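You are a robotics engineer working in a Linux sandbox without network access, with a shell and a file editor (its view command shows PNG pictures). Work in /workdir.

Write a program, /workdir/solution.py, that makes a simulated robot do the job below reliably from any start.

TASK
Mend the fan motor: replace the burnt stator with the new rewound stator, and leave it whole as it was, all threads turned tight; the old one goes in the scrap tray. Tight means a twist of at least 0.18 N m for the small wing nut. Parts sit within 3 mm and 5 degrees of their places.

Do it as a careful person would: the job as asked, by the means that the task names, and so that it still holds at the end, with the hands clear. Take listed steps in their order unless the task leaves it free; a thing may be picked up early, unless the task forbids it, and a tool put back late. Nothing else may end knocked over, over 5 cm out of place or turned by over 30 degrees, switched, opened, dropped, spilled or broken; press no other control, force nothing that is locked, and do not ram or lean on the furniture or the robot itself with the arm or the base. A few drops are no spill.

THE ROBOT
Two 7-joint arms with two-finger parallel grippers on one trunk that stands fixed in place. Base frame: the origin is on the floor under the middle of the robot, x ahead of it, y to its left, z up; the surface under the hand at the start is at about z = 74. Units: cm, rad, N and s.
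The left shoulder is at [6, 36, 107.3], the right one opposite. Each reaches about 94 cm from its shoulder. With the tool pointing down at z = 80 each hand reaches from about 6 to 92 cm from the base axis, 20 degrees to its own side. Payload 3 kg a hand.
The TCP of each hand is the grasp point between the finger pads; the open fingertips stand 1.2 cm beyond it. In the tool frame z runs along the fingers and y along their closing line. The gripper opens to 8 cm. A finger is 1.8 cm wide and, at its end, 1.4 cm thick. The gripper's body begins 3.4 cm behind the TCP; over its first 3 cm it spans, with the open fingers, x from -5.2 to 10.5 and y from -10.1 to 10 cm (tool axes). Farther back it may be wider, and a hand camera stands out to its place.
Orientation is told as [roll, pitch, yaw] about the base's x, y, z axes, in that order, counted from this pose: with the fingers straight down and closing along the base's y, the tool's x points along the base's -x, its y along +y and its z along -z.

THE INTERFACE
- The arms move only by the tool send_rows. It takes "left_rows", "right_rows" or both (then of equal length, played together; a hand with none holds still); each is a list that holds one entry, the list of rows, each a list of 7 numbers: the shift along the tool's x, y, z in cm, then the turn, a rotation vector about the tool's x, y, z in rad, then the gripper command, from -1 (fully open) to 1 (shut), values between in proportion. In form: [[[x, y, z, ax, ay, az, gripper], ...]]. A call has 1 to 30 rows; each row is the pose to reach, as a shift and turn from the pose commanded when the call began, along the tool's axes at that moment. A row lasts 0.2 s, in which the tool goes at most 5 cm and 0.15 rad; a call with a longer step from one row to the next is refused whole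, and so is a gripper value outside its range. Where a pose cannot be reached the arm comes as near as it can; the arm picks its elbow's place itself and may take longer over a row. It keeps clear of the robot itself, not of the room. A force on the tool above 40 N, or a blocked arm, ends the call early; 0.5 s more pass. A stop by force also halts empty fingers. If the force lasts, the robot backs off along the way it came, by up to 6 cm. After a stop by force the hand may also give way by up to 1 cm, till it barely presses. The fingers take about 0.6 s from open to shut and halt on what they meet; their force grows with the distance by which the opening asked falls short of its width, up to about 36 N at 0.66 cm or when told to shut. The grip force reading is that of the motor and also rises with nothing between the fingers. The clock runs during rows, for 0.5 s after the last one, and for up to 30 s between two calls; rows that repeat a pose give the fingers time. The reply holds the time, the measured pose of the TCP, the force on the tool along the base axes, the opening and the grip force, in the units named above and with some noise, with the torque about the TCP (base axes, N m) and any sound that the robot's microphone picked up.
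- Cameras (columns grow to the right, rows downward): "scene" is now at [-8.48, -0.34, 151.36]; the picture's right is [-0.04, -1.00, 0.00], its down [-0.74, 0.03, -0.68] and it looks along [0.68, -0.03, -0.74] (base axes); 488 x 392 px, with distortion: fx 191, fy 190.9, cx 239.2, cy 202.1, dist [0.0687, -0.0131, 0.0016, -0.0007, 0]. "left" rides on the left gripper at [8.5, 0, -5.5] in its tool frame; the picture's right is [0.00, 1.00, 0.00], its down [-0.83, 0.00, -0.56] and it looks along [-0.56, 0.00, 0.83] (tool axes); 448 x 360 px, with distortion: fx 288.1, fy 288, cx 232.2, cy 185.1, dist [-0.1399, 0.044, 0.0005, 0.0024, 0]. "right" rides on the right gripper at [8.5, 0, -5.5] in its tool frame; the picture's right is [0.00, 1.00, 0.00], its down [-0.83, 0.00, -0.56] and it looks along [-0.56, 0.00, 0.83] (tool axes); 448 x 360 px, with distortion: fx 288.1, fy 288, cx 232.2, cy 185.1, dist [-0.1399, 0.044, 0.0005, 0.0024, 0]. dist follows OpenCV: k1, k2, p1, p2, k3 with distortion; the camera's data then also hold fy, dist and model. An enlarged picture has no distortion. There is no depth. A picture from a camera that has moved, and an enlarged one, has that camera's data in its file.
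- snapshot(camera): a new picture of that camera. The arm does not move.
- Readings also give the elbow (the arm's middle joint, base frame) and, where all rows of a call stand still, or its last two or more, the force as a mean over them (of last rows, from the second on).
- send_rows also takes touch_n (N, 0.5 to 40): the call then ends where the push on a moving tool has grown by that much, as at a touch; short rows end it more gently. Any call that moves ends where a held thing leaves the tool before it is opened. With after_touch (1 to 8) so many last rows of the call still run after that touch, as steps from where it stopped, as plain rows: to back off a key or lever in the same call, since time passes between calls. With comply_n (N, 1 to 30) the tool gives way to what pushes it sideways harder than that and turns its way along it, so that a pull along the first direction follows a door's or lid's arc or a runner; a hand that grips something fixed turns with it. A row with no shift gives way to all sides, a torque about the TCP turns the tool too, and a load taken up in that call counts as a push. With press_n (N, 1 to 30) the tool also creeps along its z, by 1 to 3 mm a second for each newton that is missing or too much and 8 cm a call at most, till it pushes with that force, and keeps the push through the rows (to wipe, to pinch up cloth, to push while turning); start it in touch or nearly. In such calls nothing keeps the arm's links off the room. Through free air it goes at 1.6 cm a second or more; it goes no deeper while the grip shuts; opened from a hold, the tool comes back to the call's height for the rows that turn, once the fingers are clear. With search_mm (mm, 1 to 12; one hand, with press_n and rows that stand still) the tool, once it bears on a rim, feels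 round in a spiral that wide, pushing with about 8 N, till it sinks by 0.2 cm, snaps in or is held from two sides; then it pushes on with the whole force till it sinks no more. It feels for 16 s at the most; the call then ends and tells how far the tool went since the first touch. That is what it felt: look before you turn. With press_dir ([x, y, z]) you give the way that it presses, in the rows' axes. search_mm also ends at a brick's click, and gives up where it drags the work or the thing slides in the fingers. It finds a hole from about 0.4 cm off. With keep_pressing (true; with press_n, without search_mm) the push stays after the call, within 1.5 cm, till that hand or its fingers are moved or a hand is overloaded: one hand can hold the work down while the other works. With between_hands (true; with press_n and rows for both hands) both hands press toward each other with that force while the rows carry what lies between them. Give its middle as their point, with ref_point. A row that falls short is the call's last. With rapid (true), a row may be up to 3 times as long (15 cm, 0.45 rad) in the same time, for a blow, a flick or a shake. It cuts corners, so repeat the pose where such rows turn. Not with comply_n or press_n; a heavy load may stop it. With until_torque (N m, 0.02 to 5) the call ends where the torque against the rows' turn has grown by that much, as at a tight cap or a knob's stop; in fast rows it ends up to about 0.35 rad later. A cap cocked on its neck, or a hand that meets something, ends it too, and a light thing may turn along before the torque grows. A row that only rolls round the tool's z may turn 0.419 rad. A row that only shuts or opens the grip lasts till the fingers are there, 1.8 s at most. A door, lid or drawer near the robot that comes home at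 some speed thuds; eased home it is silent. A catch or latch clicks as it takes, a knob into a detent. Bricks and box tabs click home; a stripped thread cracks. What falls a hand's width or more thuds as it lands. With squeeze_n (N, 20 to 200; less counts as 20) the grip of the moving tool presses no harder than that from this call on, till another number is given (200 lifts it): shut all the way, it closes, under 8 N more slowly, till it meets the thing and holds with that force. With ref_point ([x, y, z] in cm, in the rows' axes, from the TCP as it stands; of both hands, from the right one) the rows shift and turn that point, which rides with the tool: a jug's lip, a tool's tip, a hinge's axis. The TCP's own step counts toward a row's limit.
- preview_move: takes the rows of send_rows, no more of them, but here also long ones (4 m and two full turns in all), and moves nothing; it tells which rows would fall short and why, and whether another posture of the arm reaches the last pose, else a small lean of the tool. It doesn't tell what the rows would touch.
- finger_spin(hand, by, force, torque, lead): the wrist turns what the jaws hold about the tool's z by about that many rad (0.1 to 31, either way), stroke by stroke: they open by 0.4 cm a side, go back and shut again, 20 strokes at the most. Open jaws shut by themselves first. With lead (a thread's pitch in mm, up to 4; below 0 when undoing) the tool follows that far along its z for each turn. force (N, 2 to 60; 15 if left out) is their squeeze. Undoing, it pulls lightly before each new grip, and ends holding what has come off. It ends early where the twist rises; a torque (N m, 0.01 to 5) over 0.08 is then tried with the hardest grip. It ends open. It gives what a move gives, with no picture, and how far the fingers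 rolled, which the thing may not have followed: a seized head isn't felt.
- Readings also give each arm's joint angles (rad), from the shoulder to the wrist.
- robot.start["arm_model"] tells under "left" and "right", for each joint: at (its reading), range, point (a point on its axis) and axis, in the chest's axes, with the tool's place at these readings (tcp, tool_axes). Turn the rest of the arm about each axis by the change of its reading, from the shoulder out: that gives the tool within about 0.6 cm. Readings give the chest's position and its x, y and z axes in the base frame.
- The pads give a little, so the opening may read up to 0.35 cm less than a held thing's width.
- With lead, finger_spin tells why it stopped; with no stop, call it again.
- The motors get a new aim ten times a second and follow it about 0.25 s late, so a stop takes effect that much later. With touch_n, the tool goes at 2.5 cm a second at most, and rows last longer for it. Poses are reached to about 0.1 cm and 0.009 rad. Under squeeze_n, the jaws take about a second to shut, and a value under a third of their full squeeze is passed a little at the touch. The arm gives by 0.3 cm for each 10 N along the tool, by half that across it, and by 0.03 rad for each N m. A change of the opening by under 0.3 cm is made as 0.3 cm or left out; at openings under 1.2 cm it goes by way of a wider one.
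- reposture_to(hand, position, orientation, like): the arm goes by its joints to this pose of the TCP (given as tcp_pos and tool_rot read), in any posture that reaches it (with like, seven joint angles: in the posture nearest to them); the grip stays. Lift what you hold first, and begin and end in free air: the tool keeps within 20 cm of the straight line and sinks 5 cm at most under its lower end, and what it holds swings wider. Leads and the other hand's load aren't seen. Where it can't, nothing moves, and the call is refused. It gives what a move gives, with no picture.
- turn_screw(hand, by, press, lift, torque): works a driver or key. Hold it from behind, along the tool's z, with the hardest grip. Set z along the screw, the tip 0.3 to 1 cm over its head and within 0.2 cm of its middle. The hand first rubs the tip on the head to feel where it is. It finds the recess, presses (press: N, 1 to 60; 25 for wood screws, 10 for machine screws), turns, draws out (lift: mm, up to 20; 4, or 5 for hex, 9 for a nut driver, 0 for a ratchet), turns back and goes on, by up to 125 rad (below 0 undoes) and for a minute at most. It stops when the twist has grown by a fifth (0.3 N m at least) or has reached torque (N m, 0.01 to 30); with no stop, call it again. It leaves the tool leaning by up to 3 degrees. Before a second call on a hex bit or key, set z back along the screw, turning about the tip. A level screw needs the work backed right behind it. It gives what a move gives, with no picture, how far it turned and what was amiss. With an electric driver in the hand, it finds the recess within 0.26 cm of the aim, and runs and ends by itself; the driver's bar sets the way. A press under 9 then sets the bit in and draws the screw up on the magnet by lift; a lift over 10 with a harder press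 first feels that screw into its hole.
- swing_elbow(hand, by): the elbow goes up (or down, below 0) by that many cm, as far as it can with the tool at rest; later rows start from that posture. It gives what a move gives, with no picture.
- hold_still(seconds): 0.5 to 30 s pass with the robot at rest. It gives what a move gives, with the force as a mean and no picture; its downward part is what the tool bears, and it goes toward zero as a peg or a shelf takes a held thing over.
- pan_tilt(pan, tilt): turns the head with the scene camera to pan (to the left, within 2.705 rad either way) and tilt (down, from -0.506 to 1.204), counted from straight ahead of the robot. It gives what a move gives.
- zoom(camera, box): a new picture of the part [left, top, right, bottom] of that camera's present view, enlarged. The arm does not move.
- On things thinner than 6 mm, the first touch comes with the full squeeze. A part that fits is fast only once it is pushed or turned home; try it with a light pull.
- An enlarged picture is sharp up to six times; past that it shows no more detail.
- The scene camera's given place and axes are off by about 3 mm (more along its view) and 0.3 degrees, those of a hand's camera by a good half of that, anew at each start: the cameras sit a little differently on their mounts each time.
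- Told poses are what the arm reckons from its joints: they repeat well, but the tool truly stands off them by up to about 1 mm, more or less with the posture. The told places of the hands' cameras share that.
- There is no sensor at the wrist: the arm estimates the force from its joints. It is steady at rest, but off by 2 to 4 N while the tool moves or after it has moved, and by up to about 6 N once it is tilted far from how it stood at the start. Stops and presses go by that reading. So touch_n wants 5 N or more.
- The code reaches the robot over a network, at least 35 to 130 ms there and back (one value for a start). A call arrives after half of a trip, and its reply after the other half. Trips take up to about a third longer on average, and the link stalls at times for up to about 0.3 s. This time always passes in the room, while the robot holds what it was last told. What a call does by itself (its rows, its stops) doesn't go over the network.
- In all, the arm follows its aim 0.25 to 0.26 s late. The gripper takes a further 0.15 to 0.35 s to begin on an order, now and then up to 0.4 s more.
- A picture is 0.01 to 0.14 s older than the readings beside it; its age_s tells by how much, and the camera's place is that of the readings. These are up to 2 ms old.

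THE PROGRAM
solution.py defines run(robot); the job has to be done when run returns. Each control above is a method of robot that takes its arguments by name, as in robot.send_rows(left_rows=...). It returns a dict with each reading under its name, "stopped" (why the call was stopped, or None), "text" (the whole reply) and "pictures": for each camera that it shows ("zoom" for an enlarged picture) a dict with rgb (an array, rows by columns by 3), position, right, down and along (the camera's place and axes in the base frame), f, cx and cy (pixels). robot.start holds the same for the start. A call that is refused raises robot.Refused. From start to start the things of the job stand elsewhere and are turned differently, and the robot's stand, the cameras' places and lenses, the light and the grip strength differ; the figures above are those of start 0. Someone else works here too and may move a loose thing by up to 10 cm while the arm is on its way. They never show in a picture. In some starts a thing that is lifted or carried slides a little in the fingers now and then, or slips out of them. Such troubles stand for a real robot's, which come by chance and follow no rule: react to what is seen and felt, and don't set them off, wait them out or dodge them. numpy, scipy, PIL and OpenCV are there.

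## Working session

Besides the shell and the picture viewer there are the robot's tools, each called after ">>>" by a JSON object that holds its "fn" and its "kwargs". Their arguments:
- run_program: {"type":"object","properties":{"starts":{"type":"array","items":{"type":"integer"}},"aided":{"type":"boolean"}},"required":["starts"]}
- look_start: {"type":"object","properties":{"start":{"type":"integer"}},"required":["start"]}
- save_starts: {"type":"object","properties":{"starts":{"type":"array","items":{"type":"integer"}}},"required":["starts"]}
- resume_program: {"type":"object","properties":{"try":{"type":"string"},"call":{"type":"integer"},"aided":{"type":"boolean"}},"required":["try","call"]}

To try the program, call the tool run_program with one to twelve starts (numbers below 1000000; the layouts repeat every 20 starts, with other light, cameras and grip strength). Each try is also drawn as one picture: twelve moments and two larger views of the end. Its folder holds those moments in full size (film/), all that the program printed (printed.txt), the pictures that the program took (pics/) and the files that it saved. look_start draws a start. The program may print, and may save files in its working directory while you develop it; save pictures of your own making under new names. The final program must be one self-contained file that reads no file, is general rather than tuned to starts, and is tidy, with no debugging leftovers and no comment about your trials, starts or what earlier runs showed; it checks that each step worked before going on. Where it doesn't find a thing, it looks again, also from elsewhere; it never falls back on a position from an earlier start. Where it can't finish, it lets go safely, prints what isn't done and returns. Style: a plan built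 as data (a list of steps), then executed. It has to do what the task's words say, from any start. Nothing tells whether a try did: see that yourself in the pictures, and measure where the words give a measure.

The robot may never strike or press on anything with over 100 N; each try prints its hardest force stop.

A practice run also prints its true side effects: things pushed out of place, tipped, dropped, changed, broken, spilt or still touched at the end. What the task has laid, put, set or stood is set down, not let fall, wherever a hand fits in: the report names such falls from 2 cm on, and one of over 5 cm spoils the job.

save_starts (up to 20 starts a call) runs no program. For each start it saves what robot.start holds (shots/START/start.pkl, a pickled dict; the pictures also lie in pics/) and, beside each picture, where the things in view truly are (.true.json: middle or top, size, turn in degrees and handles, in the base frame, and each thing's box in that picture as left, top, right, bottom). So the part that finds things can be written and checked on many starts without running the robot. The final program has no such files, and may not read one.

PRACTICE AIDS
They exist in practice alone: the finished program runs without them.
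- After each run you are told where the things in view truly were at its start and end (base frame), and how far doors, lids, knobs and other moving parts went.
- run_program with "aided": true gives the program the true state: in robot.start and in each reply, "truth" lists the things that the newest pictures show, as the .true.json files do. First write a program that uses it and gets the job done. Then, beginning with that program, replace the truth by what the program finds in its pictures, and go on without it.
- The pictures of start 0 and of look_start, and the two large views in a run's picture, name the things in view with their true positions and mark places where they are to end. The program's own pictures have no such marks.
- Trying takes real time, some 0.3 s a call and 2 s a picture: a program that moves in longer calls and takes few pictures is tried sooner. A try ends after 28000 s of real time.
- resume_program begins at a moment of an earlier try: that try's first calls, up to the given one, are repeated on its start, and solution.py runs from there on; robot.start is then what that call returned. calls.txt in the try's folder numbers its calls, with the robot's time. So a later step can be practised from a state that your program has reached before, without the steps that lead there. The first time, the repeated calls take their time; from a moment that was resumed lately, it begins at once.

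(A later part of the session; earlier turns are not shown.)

```bash
cd /workdir && cat src/b_shapes.py src/c_vision.py
```

```text
# ---------------------------------------------------------------- the things

STUD_ANGLES = (0.0, 120 * DEG, 240 * DEG)
STUD_RADIUS = 8.0
STUD_TOP = 9.8
SHAFT_TOP = 11.7
CORE_TOP = 3.5
CAN = 3.05
NUT_SEAT, NUT_FREE, PITCH, THREAD = 8.5, 9.1, 0.1, 6.0
LEAN = 45 * DEG


class Spread:
    """How far a thing may be from where it is expected: sideways, in height, in tilt and in yaw."""

    def __init__(self, aside, height, tilt, yaw):
        self.aside, self.height, self.tilt, self.yaw = aside, height, tilt * DEG, yaw * DEG


ROUGH, RESTING, FLAT = Spread(2.5, 2.0, 4, 15), Spread(1.0, 0.3, 3, 12), Spread(3.0, 0.1, 0.3, 90)
HELD, SLIPPED, SLIDING = Spread(0.6, 0.7, 8, 8), Spread(1.2, 1.2, 35, 25), Spread(0.4, 2.0, 3, 0)
CREPT, SHIFTED, SPUN = Spread(2.0, 0.2, 1, 15), Spread(2.0, 0.2, 1, 0), Spread(1.1, 0.7, 1, 90)
SHAFT = Spread(0.8, 0.4, 0.5, 0)


@dataclass
class Shape:
    """The room a kind of thing takes, how it is held, and where it goes in the motor."""
    columns: list             # upright cylinders: x, y, radius, top
    grip: tuple = None        # the TCP's place on it
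    grip_width: float = 0.0
    opening: float = 0.0      # of the fingers as they come down
    grip_yaws: tuple = None   # None where any will do
    lean: float = 0.0         # of the hand
    seat: float = 0.0         # its height in the motor
    entry: float = 0.0        # the height at which it comes free
    rests: tuple = (0,)       # tilts in degrees at which it may lie
    waist: tuple = None       # where it is taken when the usual grip will not do


def studs(radius, top):
    return [(*(STUD_RADIUS * toward(angle))[:2], radius, top) for angle in STUD_ANGLES]


SHAPES = {
    'housing': Shape([(0, 0, 9.0, 5.2), (0, 0, 6.9, 6.6), (0, 11, 2.2, 2.5), (0, -11, 2.2, 2.5), *studs(0.3, STUD_TOP)]),
    'stator': Shape([(0, 0, 5.2, CORE_TOP), (0, 0, 0.75, SHAFT_TOP)], (0, 0, 10.2), 1.5, 4.0, seat=3.0, entry=6.8, rests=(0, 18)),
    'bearing': Shape([(0, 0, 1.75, 1.1)], (0, 0, 1.58), 3.4, 5.2, lean=LEAN, seat=7.2, entry=14.7,
                     rests=(0, 90), waist=(0, 0, 0.55)),
    'ring': Shape([(0, 0, 1.5, 0.7)], (0, 0, 1.58), 2.9, 4.8, lean=LEAN, seat=8.3, entry=14.7,
                  rests=(0, 90), waist=(0, 0, 0.35)),
    'cover': Shape([(0, 0, 7.2, 3.5), (0, 0, 2.3, 5.0), *studs(1.0, 3.3)], (0, 0, 4.95), 4.55, 6.5, lean=LEAN, seat=5.2, entry=11.2),
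    'capacitor': Shape([(0, 0, 1.2, 1.3), (CAN, 0, 1.45, 5.2)], (CAN, 0, 3.4), 2.7, 4.6, (0.0,), seat=10.2, entry=14.7,
                       rests=(0, 90, -90, 180), waist=(CAN, 0, 3.8)),
    'nut': Shape([(0, 0, 1.7, 1.8)], (0, 0, 2.0), 3.3, 4.6, (90 * DEG, -90 * DEG), seat=NUT_SEAT, entry=STUD_TOP,
                 rests=(0, 92, 118, 180), waist=(0, 0, 1.2)),
    'tray': Shape([(0, 0, 8, 0.4), *[(x, y, 2.0, 3.0) for x in np.arange(-6, 7, 2) for y in np.arange(-6.5, 7, 1.85) if max(abs(x), abs(y)) > 5.9]]),
    'leaflet': Shape([(x + 1.5, y, 1.5, min(2 * x + 1.5, 26.5)) for x in np.arange(0, 18, 1.5) for y in range(-20, 21, 2)]),
    'block': Shape([(0, 0, 7.8, 2.6)]),
    'lump': Shape([(0, 0, 3.5, 2.6)]),
}


class Thing:
    def __init__(self, name, kind, pose, mounted=False):
        self.name, self.kind, self.shape = name, kind, SHAPES[kind]
        self.pose, self.spread, self.mounted = pose, ROUGH, mounted

    def underside(self):
        """Points all over the thing's footprint, in its own frame."""
        turn = np.array([toward(a) for a in np.arange(0, 2 * np.pi, 0.15)])
        return np.vstack([(x, y, 0) + r * turn for x, y, radius, _ in self.shape.columns for r in np.arange(radius, 0, -0.6)])


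class Terrain:
    """The heights of everything on the bench, each thing grown sideways by its margin."""
    CELL, LOW, CELLS = 0.2, vec(-10, -100), (650, 1000)

    def __init__(self, margins, table):
        self.height = np.full(self.CELLS, table, np.float32)
        columns = [(thing.pose @ vec(x, y, top), radius + margin) for thing, margin in margins.items() for x, y, radius, top in thing.shape.columns]
        for top, radius in sorted(columns, key=lambda column: column[0][2]):
            row, column = np.round((top[:2] - self.LOW) / self.CELL).astype(int)
            cv2.circle(self.height, (int(column), int(row)), round(radius / self.CELL), float(max(top[2], table)), -1)

    def under(self, points):
        cells = np.clip(np.round((points[..., :2] - self.LOW) / self.CELL).astype(int), 0, np.array(self.CELLS) - 1)
        return self.height[cells[..., 0], cells[..., 1]]

    def overlap(self, points):
        """How far the points would have to rise to be above it all."""
        return float((self.under(points) - points[..., 2]).max())


# ---------------------------------------------------------------- outlines

def circle(radius, height, side=0, at=(0, 0), count=48):
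    """Samples of an edge: point, direction, and the brighter side (1 the left or inner, -1 the other, 0 either)."""
    turns = np.arange(count) * 2 * np.pi / count
    return np.array([(*(vec(*at, height) + radius * toward(a)), *toward(a + np.pi / 2), side) for a in turns])


def lines(corners, spacing, side=0):
    samples = []
    for a, b in zip(np.array(corners, float), np.array(corners[1:], float)):
        count = max(round(norm(b - a) / spacing), 1)
        samples += [(*(a + (b - a) * (k + 0.5) / count), *((b - a) / norm(b - a)), side) for k in range(count)]
    return np.array(samples)


def turned(edges, angle):
    turn = spin(up(angle)).T
    return np.hstack([edges[:, :3] @ turn, edges[:, 3:6] @ turn, edges[:, 6:]])


class Outline:
    """What a thing shows: fixed edges, the flanks of rods, and solids that hide what lies behind them.

    Rods and solids are upright cylinders (x, y, radius, bottom, top). Detail is in pixels per cm.
    The outline repeats after a turn by the period; a fit counts from the least score on.
    """

    def __init__(self, detail, least, edges, solids=(), rods=(), period=0.0):
        self.detail, self.least, self.edges, self.rods, self.period = detail, least, np.vstack(edges), rods, period
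        self.solids = np.array([*solids, *rods], float).reshape(-1, 5)
        self.middle = self.edges[:, :3].mean(0)
        self.extent = norm(self.edges[:, :3] - self.middle).max()
        rims = [circle(radius, z, at=(x, y), count=16) for x, y, radius, *ends in self.solids for z in ends]
        self.points = np.vstack([np.zeros((1, 7)), self.edges, *rims])[:, :3]
        x, y, radius, bottom, top = self.solids.T
        self.bulk = np.average([x, y, (bottom + top) / 2], 1, radius ** 2 * (top - bottom)) if len(x) else self.middle

    def seen_from(self, eye):
        edges = [self.edges]
        for x, y, radius, bottom, top in self.rods:
            sight = level(eye - vec(x, y, 0))
            for way in (-1, 1) if norm(sight) > 1.5 * radius else ():
                foot = vec(x, y, 0) + radius * toward(np.arctan2(sight[1], sight[0]) + way * np.arccos(radius / norm(sight)))
                edges.append(lines([foot + up(bottom), foot + up(top)], (top - bottom) / 14))
        return np.vstack(edges)


def hidden(points, eye, solids):
    """Which of the points lie behind one of the solids."""
    ray, start = (eye - points)[:, None], points[:, None, :2] - solids[:, :2]
    rise = np.where(abs(ray[..., 2]) < 1e-6, 1e-6, ray[..., 2])
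    ends = np.clip([(solids[:, k] + skin - points[:, 2:]) / rise for k, skin in ((3, 0.03), (4, -0.03))], 0, 1)
    low, high = ends.min(0), ends.max(0)
    nearest = np.clip(-(start * ray[..., :2]).sum(-1) / ((ray[..., :2] ** 2).sum(-1) + 1e-9), low, high)
    return ((high > low) & (norm(start + nearest[..., None] * ray[..., :2]) < solids[:, 2] - 0.025)).any(1)


def finger_solids(width):
    parts = [(-0.3, 0.72, 0.72, -1, 1.1), (0.3, 0.72, 0.72, -1, 1.1), (0, 1.3, 1.1, -2.2, -0.6), (0, 2.0, 1.3, -5, -2)]
    return np.array([(x, way * (y + width / 2), *rest) for x, y, *rest in parts for way in (-1, 1)])


WING = [(0.7, 0.19), (1.01, 0.29), (1.66, 0.94), (1.675, 1.46), (1.525, 1.71), (1.05, 1.725), (0.54, 0.86)]
LUG = [(7.05, 1.16), (8.4, 0.9), (8.9, 0.39)]
PAD = [(0.9, 4.91, 0.7), (0.9, 4.91, -0.55), (0.9, 4.79, -0.55), (0.9, 3.88, -1.49)]
STUDS = [(*(STUD_RADIUS * toward(angle))[:2], 0.29, 5.4, STUD_TOP - 0.15) for angle in STUD_ANGLES]
RIM = [(7.99 * x - 0.9 * dx, 8.46 * y - 0.9 * dy, 2.6) for x, y, dx, dy in
       ((1, -1, 0, -1), (1, 1, 0, 1), (1, 1, 1, 0), (-1, 1, -1, 0), (-1, 1, 0, 1), (-1, -1, 0, -1), (-1, -1, -1, 0), (1, -1, 1, 0))]
EAR = np.vstack([lines([(x, y, 3.2) for x, y in LUG + [(x, -y) for x, y in LUG[::-1]]], 0.25), circle(0.375, 3.2, 0, (STUD_RADIUS, 0), 12)])

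OUTLINES = {
    'housing': Outline(7, 0.45, [circle(8.98, 5.2, count=64), circle(5.36, 5.8, -1, count=64), *[circle(0.19, 9.74, 0, stud[:2], 8) for stud in STUDS]],
                       [(0, 0, 8.9, 1, 5.15)], STUDS, 120 * DEG),
    'stator': Outline(8, 0.42, [circle(0.481, 11.68, -1, count=32), circle(0.747, 11.55, count=32),
                          *[circle(0.35, 2.85, -1, 1.927 * toward(a * DEG)[:2], 14) for a in range(30, 360, 60)]],
                      [(0, 0, 5.1, 1.5, 2.8), (0, 0, 0.9, 2.8, 4.2)], [(0, 0, 0.746, 4.3, 11.53)], 60 * DEG),
    'shaft': Outline(20, 0.4, [circle(0.481, 11.68, -1), circle(0.747, 11.55)]),
    'bearing': Outline(18, 0.42, [circle(1.507, 0.79, -1), circle(1.066, 0.83, 1), circle(0.818, 0.67, count=24), circle(1.752, 0.92)], [(0, 0, 1.7, 0, 0.65)]),
    'ring': Outline(18, 0.5, [circle(1.494, 0.68, count=64), circle(0.777, 0.7)], [(0, 0, 1.48, 0, 0.65)]),
    'cover': Outline(8, 0.42, [circle(4.605, 3.04, 1, count=64), circle(5.19, 3.035, -1, count=64), circle(7.1, 2.53), circle(0.835, 4.93, -1, count=24),
                         *[turned(EAR, angle) for angle in STUD_ANGLES]],
                     [(0, 0, 7.0, 0, 2.4), (0, 0, 2.25, 2.4, 4.85), *[(*stud[:2], 0.85, 2.7, 3.1) for stud in STUDS]], period=120 * DEG),
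    'capacitor': Outline(14, 0.5, [circle(1.237, 1.21, count=32), circle(0.756, 1.4, count=24), circle(1.232, 0.07, count=32),
                              circle(1.355, 1.48, 1, (CAN, 0)), circle(1.31, 5.14, 0, (CAN, 0)), circle(1.36, 0.03, 0, (CAN, 0))],
                         rods=[(0, 0, 1.227, 0.1, 1.2), (CAN, 0, 1.352, 0.05, 5.1)], period=360 * DEG),
    'nut': Outline(22, 0.38, [circle(0.648, 0.755, count=32), circle(0.341, 0.755, count=20), circle(0.685, 0.015, count=24),
                        *[lines([(way * x, y, z) for x, z in WING], 0.12) for way in (-1, 1) for y in (-0.143, 0.143)]],
                   [(0, 0, 0.66, 0.05, 0.72), *[(way * x, 0, 0.14, np.interp(x, (0.7, 1, 1.6), (0.25, 0.35, 1.0)), min(1.7 * x - 0.2, 1.67))
                                                for way in (-1, 1) for x in np.arange(0.7, 1.6, 0.11)]], period=180 * DEG),
    'stud': Outline(30, 0.38, [circle(0.199, 1.29, count=24), circle(0.397, 0, -1, count=24)], rods=[(0, 0, 0.299, 0.05, 1.15)]),
    'tray': Outline(4, 0.65, [lines(RIM + RIM[:1], 0.5)], period=180 * DEG),
    'leaflet': Outline(2, 0.6, [lines([(0, -21, 0), (0, 21, 0), (13.5, 21, 26.5), (13.5, -21, 26.5), (0, -21, 0)], 0.8, -1)], period=360 * DEG),
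    'fingers': Outline(20, 0.6, [lines([(x, way * y, z) for x, y, z in PAD], 0.06, way) for way in (-1, 1)]),
}


# ---------------------------------------------------------------- pictures

def camera_pose(picture):
    return Pose(picture['position'], np.array([picture['right'], picture['down'], picture['along']]).T)


class View:
    """A picture without distortion, with its camera and with the solids that may stand in the way."""

    def __init__(self, picture, screens=()):
        self.pose = camera_pose(picture)
        self.f, self.centre = picture['f'], vec(picture['cx'], picture['cy'])
        self.rgb = cv2.GaussianBlur(picture['rgb'].astype(np.float32), (0, 0), 0.8)
        self.size, self.screens = vec(*self.rgb.shape[1::-1]), screens

    def project(self, points):
        local = self.pose.inv() @ points
        return self.centre + self.f * local[..., :2] / np.maximum(local[..., 2:], 0.1)

    def ground(self, pixels, height):
        """The points at that height which these pixels show."""
        rays = np.insert((pixels - self.centre) / self.f, 2, 1.0, axis=-1) @ self.pose.R.T
        return self.pose.p + rays * (height - self.pose.p[2]) / np.minimum(rays[..., 2:], -0.01)

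    def scale(self, point):
        return self.f / (self.pose.inv() @ point)[2]

    def edges(self, outline, pose):
        """The outline's visible samples: their points, pixels, normals in the picture, and brighter sides."""
        edges = outline.seen_from(pose.inv() @ self.pose.p)
        points = pose @ edges[:, :3]
        pixels = self.project(points)
        along = self.project(points + 0.01 * edges[:, 3:6] @ pose.R.T) - pixels
        seen = (pixels > 3).all(1) & (pixels < self.size - 4).all(1)
        for place, solids in [(pose, outline.solids), *self.screens]:
            seen[seen] = ~hidden(place.inv() @ points[seen], place.inv() @ self.pose.p, solids)
        normals = along[:, ::-1] * (1, -1) / (norm(along)[:, None] + 1e-9)
        return points[seen], pixels[seen], normals[seen], edges[seen, 6]

    def share_seen(self, outline, pose):
        """How much of the side that the thing turns to the camera is in the picture and not behind something."""
        eye = pose.inv() @ self.pose.p
        return len(self.edges(outline, pose)[0]) / (~hidden(outline.seen_from(eye)[:, :3], eye, outline.solids)).sum()

    def edge_offsets(self, pixels, normals, sides, reach):
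        """How far along each normal the likeliest edge lies, and how clear it is."""
        steps = np.arange(-2 * np.ceil(reach) - 2, 2 * np.ceil(reach) + 3) / 2
        profile = 0
        for aside in (-1.5, 0, 1.5):
            track = (pixels + aside * normals[:, ::-1] * (-1, 1))[:, None] + steps[:, None] * normals[:, None]
            profile = profile + cv2.remap(self.rgb, track.astype(np.float32), None, cv2.INTER_LINEAR, borderMode=cv2.BORDER_REPLICATE)
        slope = (profile[:, 2:] - profile[:, :-2]) / (profile.mean((1, 2), keepdims=True) + 45)
        slope = np.sqrt((slope ** 2).mean(2)) * (slope.mean(2) * sides[:, None] >= 0)
        before, middle, after, steps = slope[:, :-2], slope[:, 1:-1], slope[:, 2:], steps[2:-2]
        clear = (middle >= np.maximum(before, after)) * middle / (middle + 0.03)
        peak = np.arange(len(pixels)), np.argmax(clear * np.exp(-0.5 * (steps / reach) ** 2), 1)
        rest = (after - before)[peak] / np.maximum((2 * middle - before - after)[peak], 1e-6)
        return steps[peak[1]] + np.clip(rest, -1, 1) / 4, clear[peak]


class Matcher:
    """Rates poses of an outline by how well its edges run along those of a scaled-down view."""

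    def __init__(self, view, outline, point, reach, coarse=1.0):
        self.view, self.outline = view, outline
        self.zoom = min(outline.detail / coarse / view.scale(point), 1.0)
        self.step = 2.5 / (self.zoom * view.scale(point) * outline.extent)
        self.reach = int(reach * view.scale(point) * self.zoom) + 2
        small = np.log(cv2.resize(view.rgb, None, fx=self.zoom, fy=self.zoom, interpolation=cv2.INTER_AREA) + 12)
        dx, dy = (cv2.Sobel(small, -1, *order) / 8 for order in ((1, 0), (0, 1)))
        power = (dx ** 2 + dy ** 2).mean(2) + 0.02 ** 2
        field = [dx.mean(2) / np.sqrt(power), dy.mean(2) / np.sqrt(power), (dx ** 2 - dy ** 2).mean(2) / power, 2 * (dx * dy).mean(2) / power]
        self.field = np.pad(np.stack(field, -1), [(self.reach + 1,) * 2] * 2 + [(0, 0)])

    def slide(self, pose, reach=None):
        """The best score within reach (in pixels) of the pose, and the pose shifted level to where it is found."""
        reach = self.reach if reach is None else min(reach, self.reach)
        points, pixels, normals, sides = self.view.edges(self.outline, pose)
        if len(points) < 20:
            return 0.0, pose
        (x, y), half = normals.T, 1 - abs(sides) / 2
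        weights = np.stack([sides * x / 2, sides * y / 2, half * (x * x - y * y), half * 2 * x * y], 1).astype(np.float32)
        u, v = np.round((pixels + 0.5) * self.zoom - 0.5).astype(int).T + self.reach + 1 - reach
        windows = np.lib.stride_tricks.sliding_window_view(self.field, (2 * reach + 1,) * 2, (0, 1))
        scores = np.tensordot(weights, windows[v, u], 2) / (len(points) + 15)
        shift = vec(*np.unravel_index(scores.argmax(), scores.shape)[::-1]) - reach
        middle = points.mean(0)
        return float(scores.max()), pose.moved(self.view.ground(self.view.project(middle) + shift / self.zoom, middle[2]) - middle)


COARSE = 1.6


def nudged(pose, change, pivot):
    turn = spin(change[3:])
    return Pose(pivot + change[:3] + turn @ (pose.p - pivot), turn @ pose.R)


def steps_over(limit, step):
    return np.arange(-(limit // step), limit // step + 1) * step


def variants(matcher, pose, height=0.0, tilt=0.0, yaw=0.0):
    """Poses that show in the same part of the view, and differ from this one by up to that much."""
    outline, eye, step = matcher.outline, matcher.view.pose.p, matcher.step
    pivot, slender = pose @ outline.middle, max(np.ptp(outline.edges[:, 2]) / outline.extent, 1)
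    tilts = steps_over(tilt, 2 * step / slender)
    return [nudged(pose, vec(*(eye - pivot) * share, *(vec(x, y, 0) + turn * pose.R[:, 2])), pivot)
            for share in steps_over(height / abs(eye - pivot)[2], 0.8 * step)
            for turn in steps_over(min(yaw, outline.period / 2), step) for x in tilts for y in tilts]


def leaders(fits, outline, count):
    """The best of the scored poses, without those that lie close to a better one."""
    poses = []
    for _, pose in sorted(fits, key=first, reverse=True):
        if len(poses) < count and all(norm(pose @ outline.points - other @ outline.points).mean() > 4 / outline.detail for other in poses):
            poses.append(pose)
    return poses


def rough_fit(matcher, pose, spread, step):
    """Betters a pose that was found with coarser steps, in tilt, in yaw and in height."""
    for limits in ((0, spread.tilt, 0), (0, 0, min(spread.yaw, step + spread.tilt / 2)), (spread.height / 2, 0, 0)):
        _, pose = max((matcher.slide(variant, 6) for variant in variants(matcher, pose, *limits)), key=first)
    return pose


def fine_fit(view, outline, pose, guess, spread):
    """Draws the outline onto the nearest edges of the view, held to the guess as far as the spread says."""
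    doubt = vec(spread.aside, spread.aside, spread.height, spread.tilt, spread.tilt, max(spread.yaw, 0.01)) / 2
    for share in (2.5, 1.8, 1.2, 0.8, 0.6, 0.6):
        pivot = pose @ outline.middle
        points, pixels, normals, sides = view.edges(outline, pose)
        if len(points) < 20:
            break
        reach = max(share * view.scale(pivot) / outline.detail, 1.5)
        offsets, clear = view.edge_offsets(pixels, normals, sides, reach)
        pull = np.insert(normals, 2, -(normals * (pixels - view.centre)).sum(1) / view.f, axis=1) @ view.pose.R.T
        pull *= view.f / (view.pose.inv() @ points)[:, 2:]
        slopes = np.hstack([pull, np.cross(points - pivot, pull)])
        weight = clear * 25 / len(points) / max(0.012 * view.scale(pivot), 0.4) ** 2
        away, change = vec(*(pivot - guess @ outline.middle), *rotvec(pose.R @ guess.R.T)), np.zeros(6)
        for _ in range(5):
            trust = weight / (1 + ((offsets - slopes @ change) * 3 / reach) ** 2)
            change = np.linalg.solve(slopes.T * trust @ slopes + np.diag(doubt ** -2), slopes.T * trust @ offsets - away / doubt ** 2)
        pose = nudged(pose, change, pivot)
    return pose


def locate(view, outline, guess, spread):
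    """The pose near the guess that fits the view best, and its score between 0 and 1."""
    coarse, fine = (Matcher(view, outline, guess @ outline.middle, spread.aside, k) for k in (COARSE, 1))
    fits = [coarse.slide(pose) for pose in variants(coarse, guess, spread.height, 0, spread.yaw)]
    poses = [rough_fit(fine, pose, spread, coarse.step) for pose in leaders(fits, outline, 4)]
    return max((fine.slide(fine_fit(view, outline, pose, guess, spread), 0) for pose in [guess, *poses]), key=first)


def scan(view, outline, point, reach, tilts):
    """The best fit of a thing that rests on the point's level, at one of the tilts and in any yaw."""
    matcher, starts, fits = Matcher(view, outline, point, reach, COARSE), [], []
    for tilt in tilts:
        turns = [spin(up(yaw)) @ spin((tilt * DEG, 0, 0)) for yaw in np.arange(0, 2 * np.pi if tilt else outline.period + 1e-3, matcher.step)]
        height = point[2] - (outline.points @ turns[0][2]).min() + turns[0][2] @ outline.bulk
        middle = view.ground(view.project(point), height)
        starts += leaders([matcher.slide(Pose(middle - turn @ outline.bulk, turn)) for turn in turns], outline, 3)
    near = Spread(0.1 * outline.extent, min(0.1 * outline.extent, 0.5), 14 if outline.extent < 9 else 1, 6)
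    for start in starts:
        score, pose = locate(view, outline, start, near)
        fits.append((score * min(view.share_seen(outline, pose) / 0.8, 1), pose))
    return max(fits, key=first)


def levelled(kind, pose):
    """Takes out a tilt that is too small to be told from such a thing's outline."""
    if kind in ('stator', 'cover') or pose.tilt > 6 * DEG:
        return pose
    middle = OUTLINES[kind].middle
    return upright(pose @ middle, pose.yaw) @ Pose(-middle)


GRID = 0.4
AREA = np.stack(np.meshgrid(np.arange(10, 110, GRID), np.arange(-75, 75, GRID), [0], indexing='ij'), -1)[:, :, 0]


def bare_mat(view, cells):
    """Which cells of a level grid are in the picture, and which of them show the mat's green."""
    pixels = view.project(cells)
    shown = ((pixels > 1) & (pixels < view.size - 2)).all(-1)
    blur = norm(cells[0, 1] - cells[0, 0]) / 3 * view.scale(view.ground(view.size / 2, cells[0, 0, 2]))
    colours = np.log(cv2.remap(cv2.GaussianBlur(view.rgb, (0, 0), blur), pixels.astype(np.float32), None, cv2.INTER_LINEAR) + 12)
    green = colours[..., 1] - colours[..., 0]
    return shown, shown & (green > 0.55 * np.percentile(green[shown | ~shown.any()], 85))


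def at_cells(grid, points):
    """The values of a grid over AREA at these points."""
    cells = np.clip(np.round((points - AREA[0, 0])[..., :2] / GRID).astype(int), 0, np.array(grid.shape) - 1)
    return grid[cells[..., 0], cells[..., 1]]


def stands_out(view, outline, pose, table, room):
    """From 0 to 1, how well the mat shows all round the thing and not through it. Bare metal mirrors some of it."""
    steps = np.linspace(-2, 2, 60) * outline.extent
    cells = view.ground(view.project(pose @ outline.bulk), table) + np.stack(np.meshgrid(steps, steps, [0]), -1)[:, :, 0]
    shown, mat = bare_mat(view, cells)
    shown &= at_cells(room, cells) > 0.5
    points, eye, mat = pose.inv() @ cells[shown], pose.inv() @ view.pose.p, mat[shown]
    within, near, far = (hidden(points, eye, outline.solids + vec(0, 0, 1, -1, 1) * by) for by in (0, 0.25, 0.8))
    return min(2.5 * (within & ~mat).sum() / (within.sum() + 1), (far & ~near & mat).sum() / ((far & ~near).sum() + 1))


def depth_within(mask):
    return cv2.distanceTransform(np.pad(mask, 1).astype(np.uint8), cv2.DIST_L2, 5)[1:-1, 1:-1] * GRID


def bench_of(mat):
    """For each cell, how far it lies within the outline of the mat."""
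    wide = cv2.morphologyEx(mat.astype(np.uint8), cv2.MORPH_OPEN, np.ones((15, 15)))
    contours = cv2.findContours(wide, cv2.RETR_EXTERNAL, cv2.CHAIN_APPROX_SIMPLE)[0]
    if not contours:
        raise Trouble('the bench is not seen')
    return depth_within(cv2.fillConvexPoly(0 * wide, cv2.convexHull(max(contours, key=cv2.contourArea)), 1))


def blobs(mask, thickness, spacing):
    """Points that cover the parts of the mask which are that thick, the thickest first."""
    depth, points = depth_within(mask), []
    while depth.max() >= thickness / 2:
        points.append(AREA[np.unravel_index(depth.argmax(), depth.shape)])
        depth[norm(AREA - points[-1]) < spacing + depth.max() / 2] = 0
    return points


class Camera:
    def __init__(self, link, name, arm=None):
        self.link, self.name, self.arm = link, name, arm
        self.lens = link.robot.start['pictures'][name]
        pose = camera_pose(self.lens)
        self.mount = self.carrier.inv() @ pose
        self.offset = pose.R.T @ (pose.p - self.carrier.p)

    @property
    def carrier(self):
        return self.arm.pose if self.arm else Pose()

    def look(self, points, others=()):
        """An enlarged picture that just holds the points."""
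        lens = self.lens
        size, focal = vec(*lens['rgb'].shape[1::-1]), vec(lens['f'], lens.get('fy', lens['f']))
        local = (self.carrier @ self.mount).inv() @ points
        rays = np.clip(local[:, :2] / np.maximum(local[:, 2:], 0.5), -0.65 * size / focal, 0.65 * size / focal)
        bent = cv2.projectPoints(np.insert(rays, 2, 1, axis=1), np.zeros(3), np.zeros(3), np.eye(3), vec(*lens.get('dist', [0] * 5)))[0]
        pixels = np.clip(bent[:, 0] * focal + (lens['cx'], lens['cy']), 0, size)
        half = size / 2 * np.clip((np.ptp(pixels, axis=0) / size).max(), 1 / 6, 1)
        middle = np.clip((pixels.min(0) + pixels.max(0)) / 2, half, size - half)
        box = [float(x) for x in (*(middle - half), *(middle + half))]
        screens = [(thing.pose, OUTLINES[thing.kind].solids) for thing in others if thing.kind in OUTLINES]
        if self.arm:
            screens.append((self.arm.pose, finger_solids(self.arm.width)))
        view = View(self.link.call('zoom', camera=self.name, box=box)['pictures']['zoom'], screens)
        view.pose.p = self.carrier.p + view.pose.R @ self.offset
        return view

    def frame(self, outline, pose, spread, others):
        corners = box_points((-1, -1, -1), (1, 1, 1), 9) * (vec(spread.aside, spread.aside, spread.height) * 0.7 + 0.2)
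        return self.look(np.vstack([pose @ outline.edges[::3, :3] + corner for corner in corners]), others)

    def calibrate(self):
        """Learns where the camera truly sits, from the look of its own open fingers."""
        outline, spread = OUTLINES['fingers'], Spread(0.7, 0.7, 0.01, 0)
        view = self.frame(outline, self.arm.pose, spread, ())
        view.screens = ()
        score, pose = locate(view, outline, self.arm.pose, spread)
        if score < outline.least:
            raise Trouble(f'the {self.name} camera does not see its fingers')
        self.offset = view.pose.R.T @ (view.pose.p - pose.p)

    def fit(self, kind, guess, spread, others):
        """The score and the pose of such a thing near the guess."""
        outline = OUTLINES[kind]
        view = self.frame(outline, guess, spread, others)
        if kind == 'stator':
            spread = Spread(spread.aside, spread.height, spread.tilt / DEG, 30)
        score, pose = locate(view, outline, guess, spread)
        if kind == 'stator':
            pose = pose @ upright(up(0), -(guess.inv() @ pose).yaw)
        return score, levelled(kind, pose)

    def measure(self, kind, guess, spread, others):
        """The pose of such a thing near the guess, or None."""
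        score, pose = self.fit(kind, guess, spread, others)
        return pose if score > OUTLINES[kind].least else None

    def spot(self, kind, point, reach, tilts, room, others):
        """The score and the pose of such a thing that rests near the point."""
        outline = OUTLINES[kind]
        span = outline.extent + reach
        view = self.look(point + box_points((-span, -span, 0), (span, span, outline.points[:, 2].max()), 99), others)
        score, pose = scan(view, outline, point, reach, tilts)
        if outline.extent < 4.5:
            score -= np.interp(stands_out(view, outline, pose, point[2], room), (0.55, 0.8), (0.15, 0))
        return score, levelled(kind, pose)
```

```bash
cd /workdir && sed -n 1,470p src/d_job.py
```

```text
# ---------------------------------------------------------------- the bench

MARGINS = (2.0, 1.2, 0.6, 0.2)
STATIONS = ((0, 0), None, (-8, 20), (-8, -20), (14, 8), (-14, 0))


class Bench:
    """Knows where the things are, and moves the hands among them."""

    def __init__(self, robot):
        self.link = Link(robot)
        self.arms = [Arm(self.link, 'left'), Arm(self.link, 'right')]
        self.eyes = {arm: Camera(self.link, arm.side, arm) for arm in self.arms}
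        self.head = Camera(self.link, 'scene')
        self.table = 74.0
        self.room = None    # for each cell of AREA, its distance from the bench's edge
        self.things = {}
        self.places = {}    # where the parts belong, in the housing's frame

    # ---- where things are

    @property
    def housing(self):
        return self.things['housing']

    def add(self, name, kind, pose, mounted=False):
        self.things[name] = Thing(name, kind, pose, mounted)
        return self.things[name]

    def others(self, thing):
        for arm in self.arms:
            if arm.load:
                arm.load.pose = arm.pose @ arm.hold.inv()
        return [other for other in self.things.values() if other is not thing]

    def terrain(self, margin, without=(), floor=-1.0, berth=0.0):
        """The things that no hand holds, with the margin round each and a further berth round the loose parts."""
        left_out = [*without, *(arm.load for arm in self.arms)]
        return Terrain({thing: margin + berth * (thing.name in self.places and not thing.mounted)
                        for thing in self.things.values() if thing not in left_out}, self.table + floor)

    def place_of(self, thing):
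        return self.housing.pose @ self.places[thing.name]

    def measure(self, arm, thing, spread=None):
        """Measures the thing with that hand's camera. Tells whether it is seen."""
        others = self.others(thing)
        pose = self.eyes[arm].measure(thing.kind, thing.pose, spread or thing.spread, others)
        if pose:
            thing.pose, thing.spread = pose, RESTING
        return bool(pose)

    def see_load(self, arm):
        """Measures how the thing sits in the fingers. Tells whether it is seen."""
        seen = self.measure(arm, arm.load, HELD) or self.measure(arm, arm.load, SLIPPED)
        arm.take(arm.load)
        return seen

    def check_load(self, arm):
        if not self.see_load(arm):
            raise Trouble(f'the {arm.load.name} is not seen in the fingers')

    def move_motor(self, point, yaw):
        shift = upright(level(point) + up(self.table), yaw) @ upright(self.housing.pose.p, self.housing.pose.yaw).inv()
        for thing in self.things.values():
            if thing.mounted:
                thing.pose = shift @ thing.pose

    def see_motor(self, arm, spread=CREPT):
        """Measures the motor, which may creep in its cradle, by its cover or else by its housing."""
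        part = self.things['cover'] if self.things['cover'].mounted else self.housing
        pose = self.eyes[arm].measure(part.kind, self.place_of(part), spread, self.others(part))
        if not pose:
            raise Trouble('the motor is not seen')
        self.move_motor(pose.p, pose.yaw)

    def inspect(self, thing, spread=None):
        """Measures a thing from above, or looks for it."""
        for _ in range(3):
            if self.measure(self.look_over(thing.pose.p, 27), thing, spread):
                return
            self.find(thing)
        raise Trouble(f'the {thing.name} is not seen from above')

    # ---- searching

    def look_over(self, point, height):
        """Brings a free hand's camera over the point, or as near as it gets. Tells the arm."""
        for arm in sorted(self.arms, key=lambda arm: norm(arm.shoulder - point)):
            x, y = np.clip(point[0], 36, 70), np.clip(point[1] * arm.sign + 4, -12, 50) * arm.sign
            pose = hand_pose((x, y, self.table + height), arm.sign * 90 * DEG, 40 * DEG)
            if not arm.load and self.reaches(arm, [pose]):
                self.travel(arm, pose, 8)
                return arm
        raise Trouble('no hand can look there')

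    def oddities(self, camera, known):
        """The camera's view of the bench, and the cells that show neither the mat nor a known thing."""
        view = camera.look(AREA[::20, ::20].reshape(-1, 3) + up(self.table))
        shown, mat = bare_mat(view, AREA + up(self.table))
        if self.room is None:
            self.room = bench_of(mat)
        odd = shown & ~mat & (self.room > 1.5)
        screens = [(t.pose, [(x, y, radius, -2, top) for x, y, radius, top in t.shape.columns]) for t in known]
        for pose, solids in screens + view.screens:
            odd[odd] = ~hidden(pose.inv() @ (AREA[odd] + up(self.table)), pose.inv() @ view.pose.p, solids + vec(0, 0, 0.6, 0, 0.4))
        return view, odd

    def sightings(self, camera, thing, support):
        """Scored poses in which the camera sees such a thing: on the mat, in its place, on the motor or in the tray."""
        others, extent = self.others(thing), OUTLINES[thing.kind].extent
        reach = 0.6 * extent + 1.5
        view, odd = self.oddities(camera, [other for other in others if other.kind in OUTLINES])
        points = sorted(blobs(odd, 0.45 * extent, reach), key=lambda point: norm(point - level(thing.pose.p)))
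        for point in points[:8]:
            point = view.ground(view.project(point + up(self.table)), self.table + support)
            yield camera.spot(thing.kind, point, reach, thing.shape.rests, self.room, others)
        if thing.name in self.places:
            way = (thing.shape.entry - thing.shape.seat) / 2
            yield camera.fit(thing.kind, self.place_of(thing).moved(up(way)), Spread(0.8, way + 0.5, 12, 180), others)
            terrain = self.terrain(0, [thing], 0)
            for holder in (self.housing, self.things['tray']):
                for point in (holder.pose.p + 5.3 * toward(turn * DEG) for turn in range(30, 360, 60)):
                    if norm(level(point - thing.pose.p)) < 20:
                        yield camera.spot(thing.kind, point + up(terrain.overlap(point)), 4, thing.shape.rests, self.room, others)

    def search(self, camera, thing, support=0.0):
        """Looks for the thing with that camera. Tells whether it is found."""
        outline, twins = OUTLINES[thing.kind], [other for other in self.others(thing) if other.kind == thing.kind]
        best, pose = outline.least, None
        for score, option in self.sightings(camera, thing, support):
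            if score > best and all(norm(level(option.p - twin.pose.p)) > 1.5 for twin in twins):
                best, pose = score, option
            if best > outline.least + 0.2:
                break
        if not pose:
            return False
        if pose.tilt < 30 * DEG and outline.period:
            pose = pose @ upright(up(0), wrap(pose.yaw, thing.pose.yaw, outline.period) - pose.yaw)
        thing.pose, thing.spread = pose, ROUGH
        if thing.name in self.places:
            thing.mounted = norm(level(pose.p - self.place_of(thing).p)) < 0.6 and pose.tilt < 20 * DEG
        return True

    def find(self, thing, support=0.0):
        """Looks for a thing from over its last place, then from the head and from other places."""
        for station in STATIONS:
            if station is None:
                self.clear_hands()
            camera = self.eyes[self.look_over(thing.pose.p + (*station, 0), 30)] if station else self.head
            if self.search(camera, thing, support):
                return
        raise Trouble(f'the {thing.name} is not to be seen')

    # ---- moving about

    def other(self, arm):
        return self.arms[arm is self.arms[0]]

    def travel(self, arm, goal, opening=None):
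        """Goes to the goal, no higher over the things than it has to."""
        if goal is not arm.home:
            self.rest(self.other(arm))
        points = hand_points(max(arm.width, opening or 0), TIP)
        if arm.load:
            points = np.vstack([points, arm.hold.inv() @ arm.load.underside()])
        terrain = self.terrain(1.2, berth=0 if arm.load else 6)
        route = arm.route(arm.pose, goal)
        need = np.array([pose.p[2] + terrain.overlap(pose @ points) + (1.2 if arm.load else 2.2) for pose in route])
        apart = abs(np.arange(len(route))[:, None] - np.arange(len(route)))
        heights = (need - 0.8 * np.maximum(apart - 4, 0)).max(1)
        route = [pose.moved(up(max(height - pose.p[2], 0))) for pose, height in zip(route, heights)]
        if route[0].p[2] > arm.pose.p[2] + 0.3:
            arm.go(route[0], 2.5)
        if opening is not None:
            arm.opening = opening
        arm.follow(route[2:-1:2] + route[-1:], 3.5)
        if route[-1].p[2] > goal.p[2] + 0.1 and goal is not arm.home:
            arm.go(goal, 1.5)

    def rest(self, arm):
        if norm(level(arm.pose.p - arm.home.p)) > 3 or arm.pose.p[2] < arm.home.p[2] - 3 or arm.pose.gap(arm.home)[1] > 0.2:
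            self.travel(arm, arm.home)

    def clear_hands(self):
        for arm in self.arms:
            self.rest(arm)

    def reaches(self, arm, poses):
        self.rest(self.other(arm))
        return arm.reaches(poses)

    def effort(self, arm, pose):
        """How awkward the pose is for the arm."""
        leaning = pose.R[2, 2] > -0.87 and pose.R[2, 0] > 0
        yaw = arm.yaw_of(pose) * arm.sign / DEG
        awkward = abs(yaw - 90) / 45 if leaning else abs(yaw + 30) / 135
        stretch = norm(level(pose.p - arm.shoulder))
        if awkward > 1.01 or stretch > 80 or pose.p[1] * arm.sign < -28:
            return np.inf
        cramped = max(32 - norm(level(pose @ up(-21) - arm.shoulder)), 0)
        return awkward ** 2 + stretch / 30 + cramped / 2

    def grips(self, thing, arms):
        """Ways to hold the thing: arms, with tool poses in the thing's own frame."""
        shape = thing.shape
        yaws = shape.grip_yaws or np.arange(0, 360, 10) * DEG - thing.pose.yaw
        return [(arm, hand_pose(shape.grip, yaw, shape.lean)) for arm in arms for yaw in yaws]

    def choose(self, thing, targets, ways):
        """An arm, a hold and one of the targets, with room for the hand at both ends. None if there is no such way."""
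        hand, terrains = hand_points(thing.shape.opening), [self.terrain(margin, [thing]) for margin in MARGINS]

        def crowding(pose):
            points = pose @ hand
            return next((0.3 * k * k for k, terrain in enumerate(terrains) if terrain.overlap(points) < -MARGINS[k] / 2), np.inf)

        options, best = [], []
        for arm, hold in ways:
            start = 0 if arm.load else self.effort(arm, thing.pose @ hold) + crowding(thing.pose @ hold)
            if start < np.inf:
                options += [(start + cost + self.effort(arm, target @ hold), arm, hold, target) for cost, target in targets]
        for cost, arm, hold, target in sorted(options, key=first):
            if cost >= (best[-1][0] if len(best) == 80 else np.inf):
                break
            best = sorted(best + [(cost + crowding(target @ hold), arm, hold, target)], key=first)[:80]
        for cost, arm, hold, target in best[:3] + best[3::6]:
            source, goal = thing.pose @ hold, target @ hold
            if cost < np.inf and self.reaches(arm, [source.moved(up(8)), source, source.moved(up(8)), goal.moved(up(8)), goal]):
                return arm, hold, target
        return None

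    def free_points(self, thing):
        """Points on the mat with their costs, which grow with the way there and near the edge and other things."""
        radius = max(np.hypot(x, y) + r for x, y, r, _ in thing.shape.columns)
        heights = self.terrain(0, [thing]).under(AREA) - self.table
        to_any, to_tall = (depth_within(heights < height) for height in (0, 4.5))
        costs = norm(AREA - level(thing.pose.p)) / 20
        for distance, wanted in ((self.room, 16), (to_any - radius, 7), (to_tall, 12)):
            costs += (np.maximum(wanted - distance, 0) / 5) ** 2
        usable = (to_any > radius + 1.2) & (self.room > radius + 1)
        usable, costs, points = (grid[::7, ::7] for grid in (usable, costs, AREA + up(self.table)))
        return sorted(zip(costs[usable], points[usable]), key=first)[:120]

    def spots(self, thing):
        return [(cost + abs(turn) / 3, upright(point, thing.pose.yaw + turn))
                for cost, point in self.free_points(thing) for turn in np.arange(-90, 91, 30) * DEG]

    # ---- taking and setting down

    def hover(self, thing):
        """How far over its hold a thing is looked at."""
        if thing.mounted and thing.shape.lean:
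            return self.table + 18.5 - thing.pose.p[2] - thing.shape.grip[2]
        return {'nut': 4.5, 'cover': 9.0}.get(thing.kind, 6.5)

    def look_down_on(self, arm, thing, hold):
        """Hovers over the hold and measures the thing from there. Tells whether it lies as was thought."""
        before = thing.pose
        self.travel(arm, (thing.pose @ hold).moved(up(self.hover(thing))), thing.shape.opening)
        if not self.measure(arm, thing):
            self.find(thing)
            return False
        far, bent = before.gap(thing.pose)
        return far < 1.2 and bent < 10 * DEG

    def way_for(self, thing, targets, arms):
        """An arm, a hold and one of the targets. A thing that lies badly for that is first set right."""
        for _ in range(4):
            way = thing.pose.tilt < 40 * DEG and self.choose(thing, targets(thing), self.grips(thing, arms))
            if way:
                return way
            if not thing.mounted:
                self.set_right(thing)
        raise Trouble(f'no hand has room to move the {thing.name}')

    def approach(self, thing, targets, arms=None):
        """Brings a hand over the thing, ready to take it to one of the targets."""
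        for _ in range(4):
            arm, hold, target = self.way_for(thing, targets, arms or self.arms)
            if self.look_down_on(arm, thing, hold):
                return arm, hold, target
        raise Trouble(f'the {thing.name} does not lie ready to be taken')

    def grasp(self, arm, thing, hold):
        def pose():
            held = thing.pose @ hold
            return hand_pose(held.p, held.yaw, thing.shape.lean) if thing.pose.tilt < 6 * DEG else held

        touched = arm.go(pose().moved(up(2.2)), 0.5, touch_n=12)
        if not (touched or thing.mounted or self.measure(arm, thing)):
            raise Trouble(f'the {thing.name} is no longer under the hand')
        if touched or arm.follow([pose().moved(up(2.2)), pose().moved(up(0.25))], 0.5, touch_n=12):
            raise Trouble(f'the fingers met something at the {thing.name}')
        self.shut_on(arm, thing, pose())

    def shut_on(self, arm, thing, pose, any_width=False):
        arm.settle(pose, 0.07)
        arm.set_fingers(0)
        if not (self.grips_now(arm, thing) or any_width and arm.width > 0.15):
            raise Trouble(f'the fingers missed the {thing.name}')
        arm.take(thing)

    def grips_now(self, arm, thing):
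        return abs(arm.width - thing.shape.grip_width) < 0.3

    def lift(self, arm):
        """Draws the load straight up, off whatever it sits on."""
        thing, start = arm.load, arm.pose
        clear = self.table + thing.shape.entry + 0.8 - (start @ arm.hold.inv()).p[2] if thing.mounted else 3.0
        if arm.go(start.moved(up(0.8)), 0.3, touch_n=12 if thing.kind == 'nut' else 35):
            self.let_go(arm)
            raise Trouble(f'the {thing.name} does not come free')
        arm.go(start.moved(up(max(clear, 1.5))), 1.2)
        thing.mounted = False

    def pick_up(self, arm, thing, hold):
        self.grasp(arm, thing, hold)
        self.lift(arm)
        self.check_load(arm)

    def release(self, arm):
        """Lets the load go and rises. Tells whether it is seen where it was left."""
        thing = arm.load
        thing.pose, arm.load = arm.pose @ arm.hold.inv(), None
        arm.set_fingers(thing.shape.opening)
        arm.shift(up(self.hover(thing)))
        return self.measure(arm, thing)

    def touch_down(self, arm, goal):
        """Lowers the hand to the goal, or till it is sure to bear on something."""
        for newtons in (6, 9, 12):
            arm.go(goal.moved(up(-0.6)), 0.2, touch_n=newtons)
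            if arm.pose.p[2] < goal.p[2] + 0.35:
                return

    def set_down(self, arm, target):
        thing = arm.load
        self.travel(arm, (target @ arm.hold).moved(up(1.5)))
        self.see_load(arm)
        goal = target @ arm.hold
        goal = goal.moved(up(max(self.table + tip_depth(goal) - goal.p[2], 0)))
        arm.go(goal.moved(up(0.8)), 0.7)
        self.touch_down(arm, goal)
        if not self.release(arm):
            self.find(thing)

    def target_for_load(self, arm, targets):
        way = self.choose(arm.load, targets(arm.load), [(arm, arm.hold)])
        if not way:
            raise Trouble(f'there is no room to set the {arm.load.name} down')
        return way[2]

    def lay_aside(self, arm):
        self.set_down(arm, self.target_for_load(arm, self.spots))

    # ---- a thing that has fallen over, or lies too close to another

    def first_with_room(self, thing, options):
        """Of options (cost, arm, tool pose), the best for which the hand has room and reach."""
        hand, terrain = hand_points(thing.shape.opening), self.terrain(0.5, [thing], 0.15)
        free = (option for option in sorted(options, key=first) if terrain.overlap(option[2] @ hand) < 0)
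        for _, (_, arm, pose) in zip(range(40), free):
            if self.reaches(arm, [pose.moved(up(8)), pose]):
                return arm, pose
        raise Trouble(f'no hand has room to set the {thing.name} right')

    def odd_grips(self, thing):
        """Holds with a level closing line and the fingertips clear of what the thing lies on, best from its top end."""
        x, y, axis = thing.pose.R.T
        if thing.kind == 'nut':
            lines = [x, y] if axis[2] > 0.9 else [x]
        elif axis[2] > 0.9:
            lines = [toward(turn * DEG) for turn in range(0, 180, 20)]
        else:
            lines = [y if axis[2] < -0.9 else np.cross(up(1), axis)]
        waist = thing.pose @ vec(*(thing.shape.waist or thing.shape.grip))
        floor = (thing.pose @ OUTLINES[thing.kind].points)[:, 2].min()
        for yaw in (np.arctan2(line[1], line[0]) + turn * DEG for line in lines for turn in (-90, 90)):
            for lean in np.arange(-30, 55, 5) * DEG:
                pose = hand_pose(waist, yaw, lean)
                pose = pose.moved(pose.R[:, 2] * min((waist[2] - floor - tip_depth(pose) - 0.05) / np.cos(lean), 0))
                askew, outward = np.arccos(np.clip(-pose.R[:, 2] @ axis, -1, 1)) / DEG, max(-pose.R[0, 2], 0)
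                for arm in self.arms:
                    yield askew + 30 * outward + 20 * (lean > 0) * (axis[2] < 0.9) + norm(level(waist - arm.shoulder)) / 4, arm, pose

    def set_right(self, thing):
        """Takes the thing any way that there is room for, and stands it on a free spot."""
        arm, pose = self.first_with_room(thing, self.odd_grips(thing))
        hold = thing.pose.inv() @ pose
        if not self.look_down_on(arm, thing, hold):
            return
        _, _, pose = min(self.odd_grips(thing), key=lambda option: option[2].gap(thing.pose @ hold)[1])
        arm.go(pose.moved(up(1.5)), 0.5, touch_n=12)
        arm.settle(pose.moved(up(1.0)), 0.07)
        if pose.p[2] - tip_depth(pose) < self.table + 0.3:
            self.touch_down(arm, pose)
            arm.ease()
        else:
            arm.go(pose, 0.3, touch_n=8)
        self.shut_on(arm, thing, arm.pose, any_width=True)
        self.lift(arm)
        self.see_load(arm)
        if thing.pose.tilt < 15 * DEG:
            return self.lay_aside(arm)
        self.tip_up(arm)

    def tip_up(self, arm):
        """Sets the load down as nearly upright as the hand can lean."""
        thing, options = arm.load, []
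        for cost, point in self.free_points(thing)[:30]:
            for lean in range(-40, 66, 5):
                pose = hand_pose(point, np.copysign(90 * DEG, lean) * arm.sign, lean * DEG)
                turned = pose @ arm.hold.inv()
                depth = max(pose.p[2] - (turned @ OUTLINES[thing.kind].points)[:, 2].min(), tip_depth(pose))
                options.append((max(turned.tilt / DEG, 8) + 5 * cost + self.effort(arm, hand_pose(point)), arm, pose.moved(up(depth))))
        _, goal = self.first_with_room(thing, options)
        self.travel(arm, goal.moved(up(1.2)))
        self.touch_down(arm, goal)
        arm.load = None
        arm.set_fingers(thing.shape.opening)
        thing.pose = arm.pose @ arm.hold.inv()
        arm.shift(up(5))
        self.find(thing)

    # ---- after a mishap

    def let_go(self, arm):
        """Opens the fingers a little and draws the hand up."""
        if arm.load:
            arm.load.pose, arm.load = arm.pose @ arm.hold.inv(), None
        arm.ease()
        arm.set_fingers(min(arm.width + 1.5, 8))
        arm.shift(up(3), slack=4)

    def free_hands(self):
        """Sets down what is held, and tells what was lost."""
        lost = []
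        for arm in self.arms:
            thing = arm.load
            if thing and arm.width < 0.12:
                lost.append(thing)
            elif thing and not (thing.kind == 'bearing' and thing.mounted and thing.pose.p[2] < self.table + thing.shape.entry - 0.3):
                self.lift(arm)
                self.lay_aside(arm)
            if arm.pose.gap(arm.home)[0] > 3:
                self.let_go(arm)
        return lost

    def recover(self):
        for thing in self.free_hands():
            self.find(thing)


# ---------------------------------------------------------------- the job

NUTS = ('first nut', 'second nut', 'third nut')
SWING = 95 * DEG
DEEP_GRIP = 1.05


class Job(Bench):
    def __init__(self, robot):
        super().__init__(robot)
        self.turns = dict.fromkeys(NUTS, 0.0)    # how far each nut is off its seat

    # ---- looking round

    def prepare(self):
        for arm in self.arms:
```

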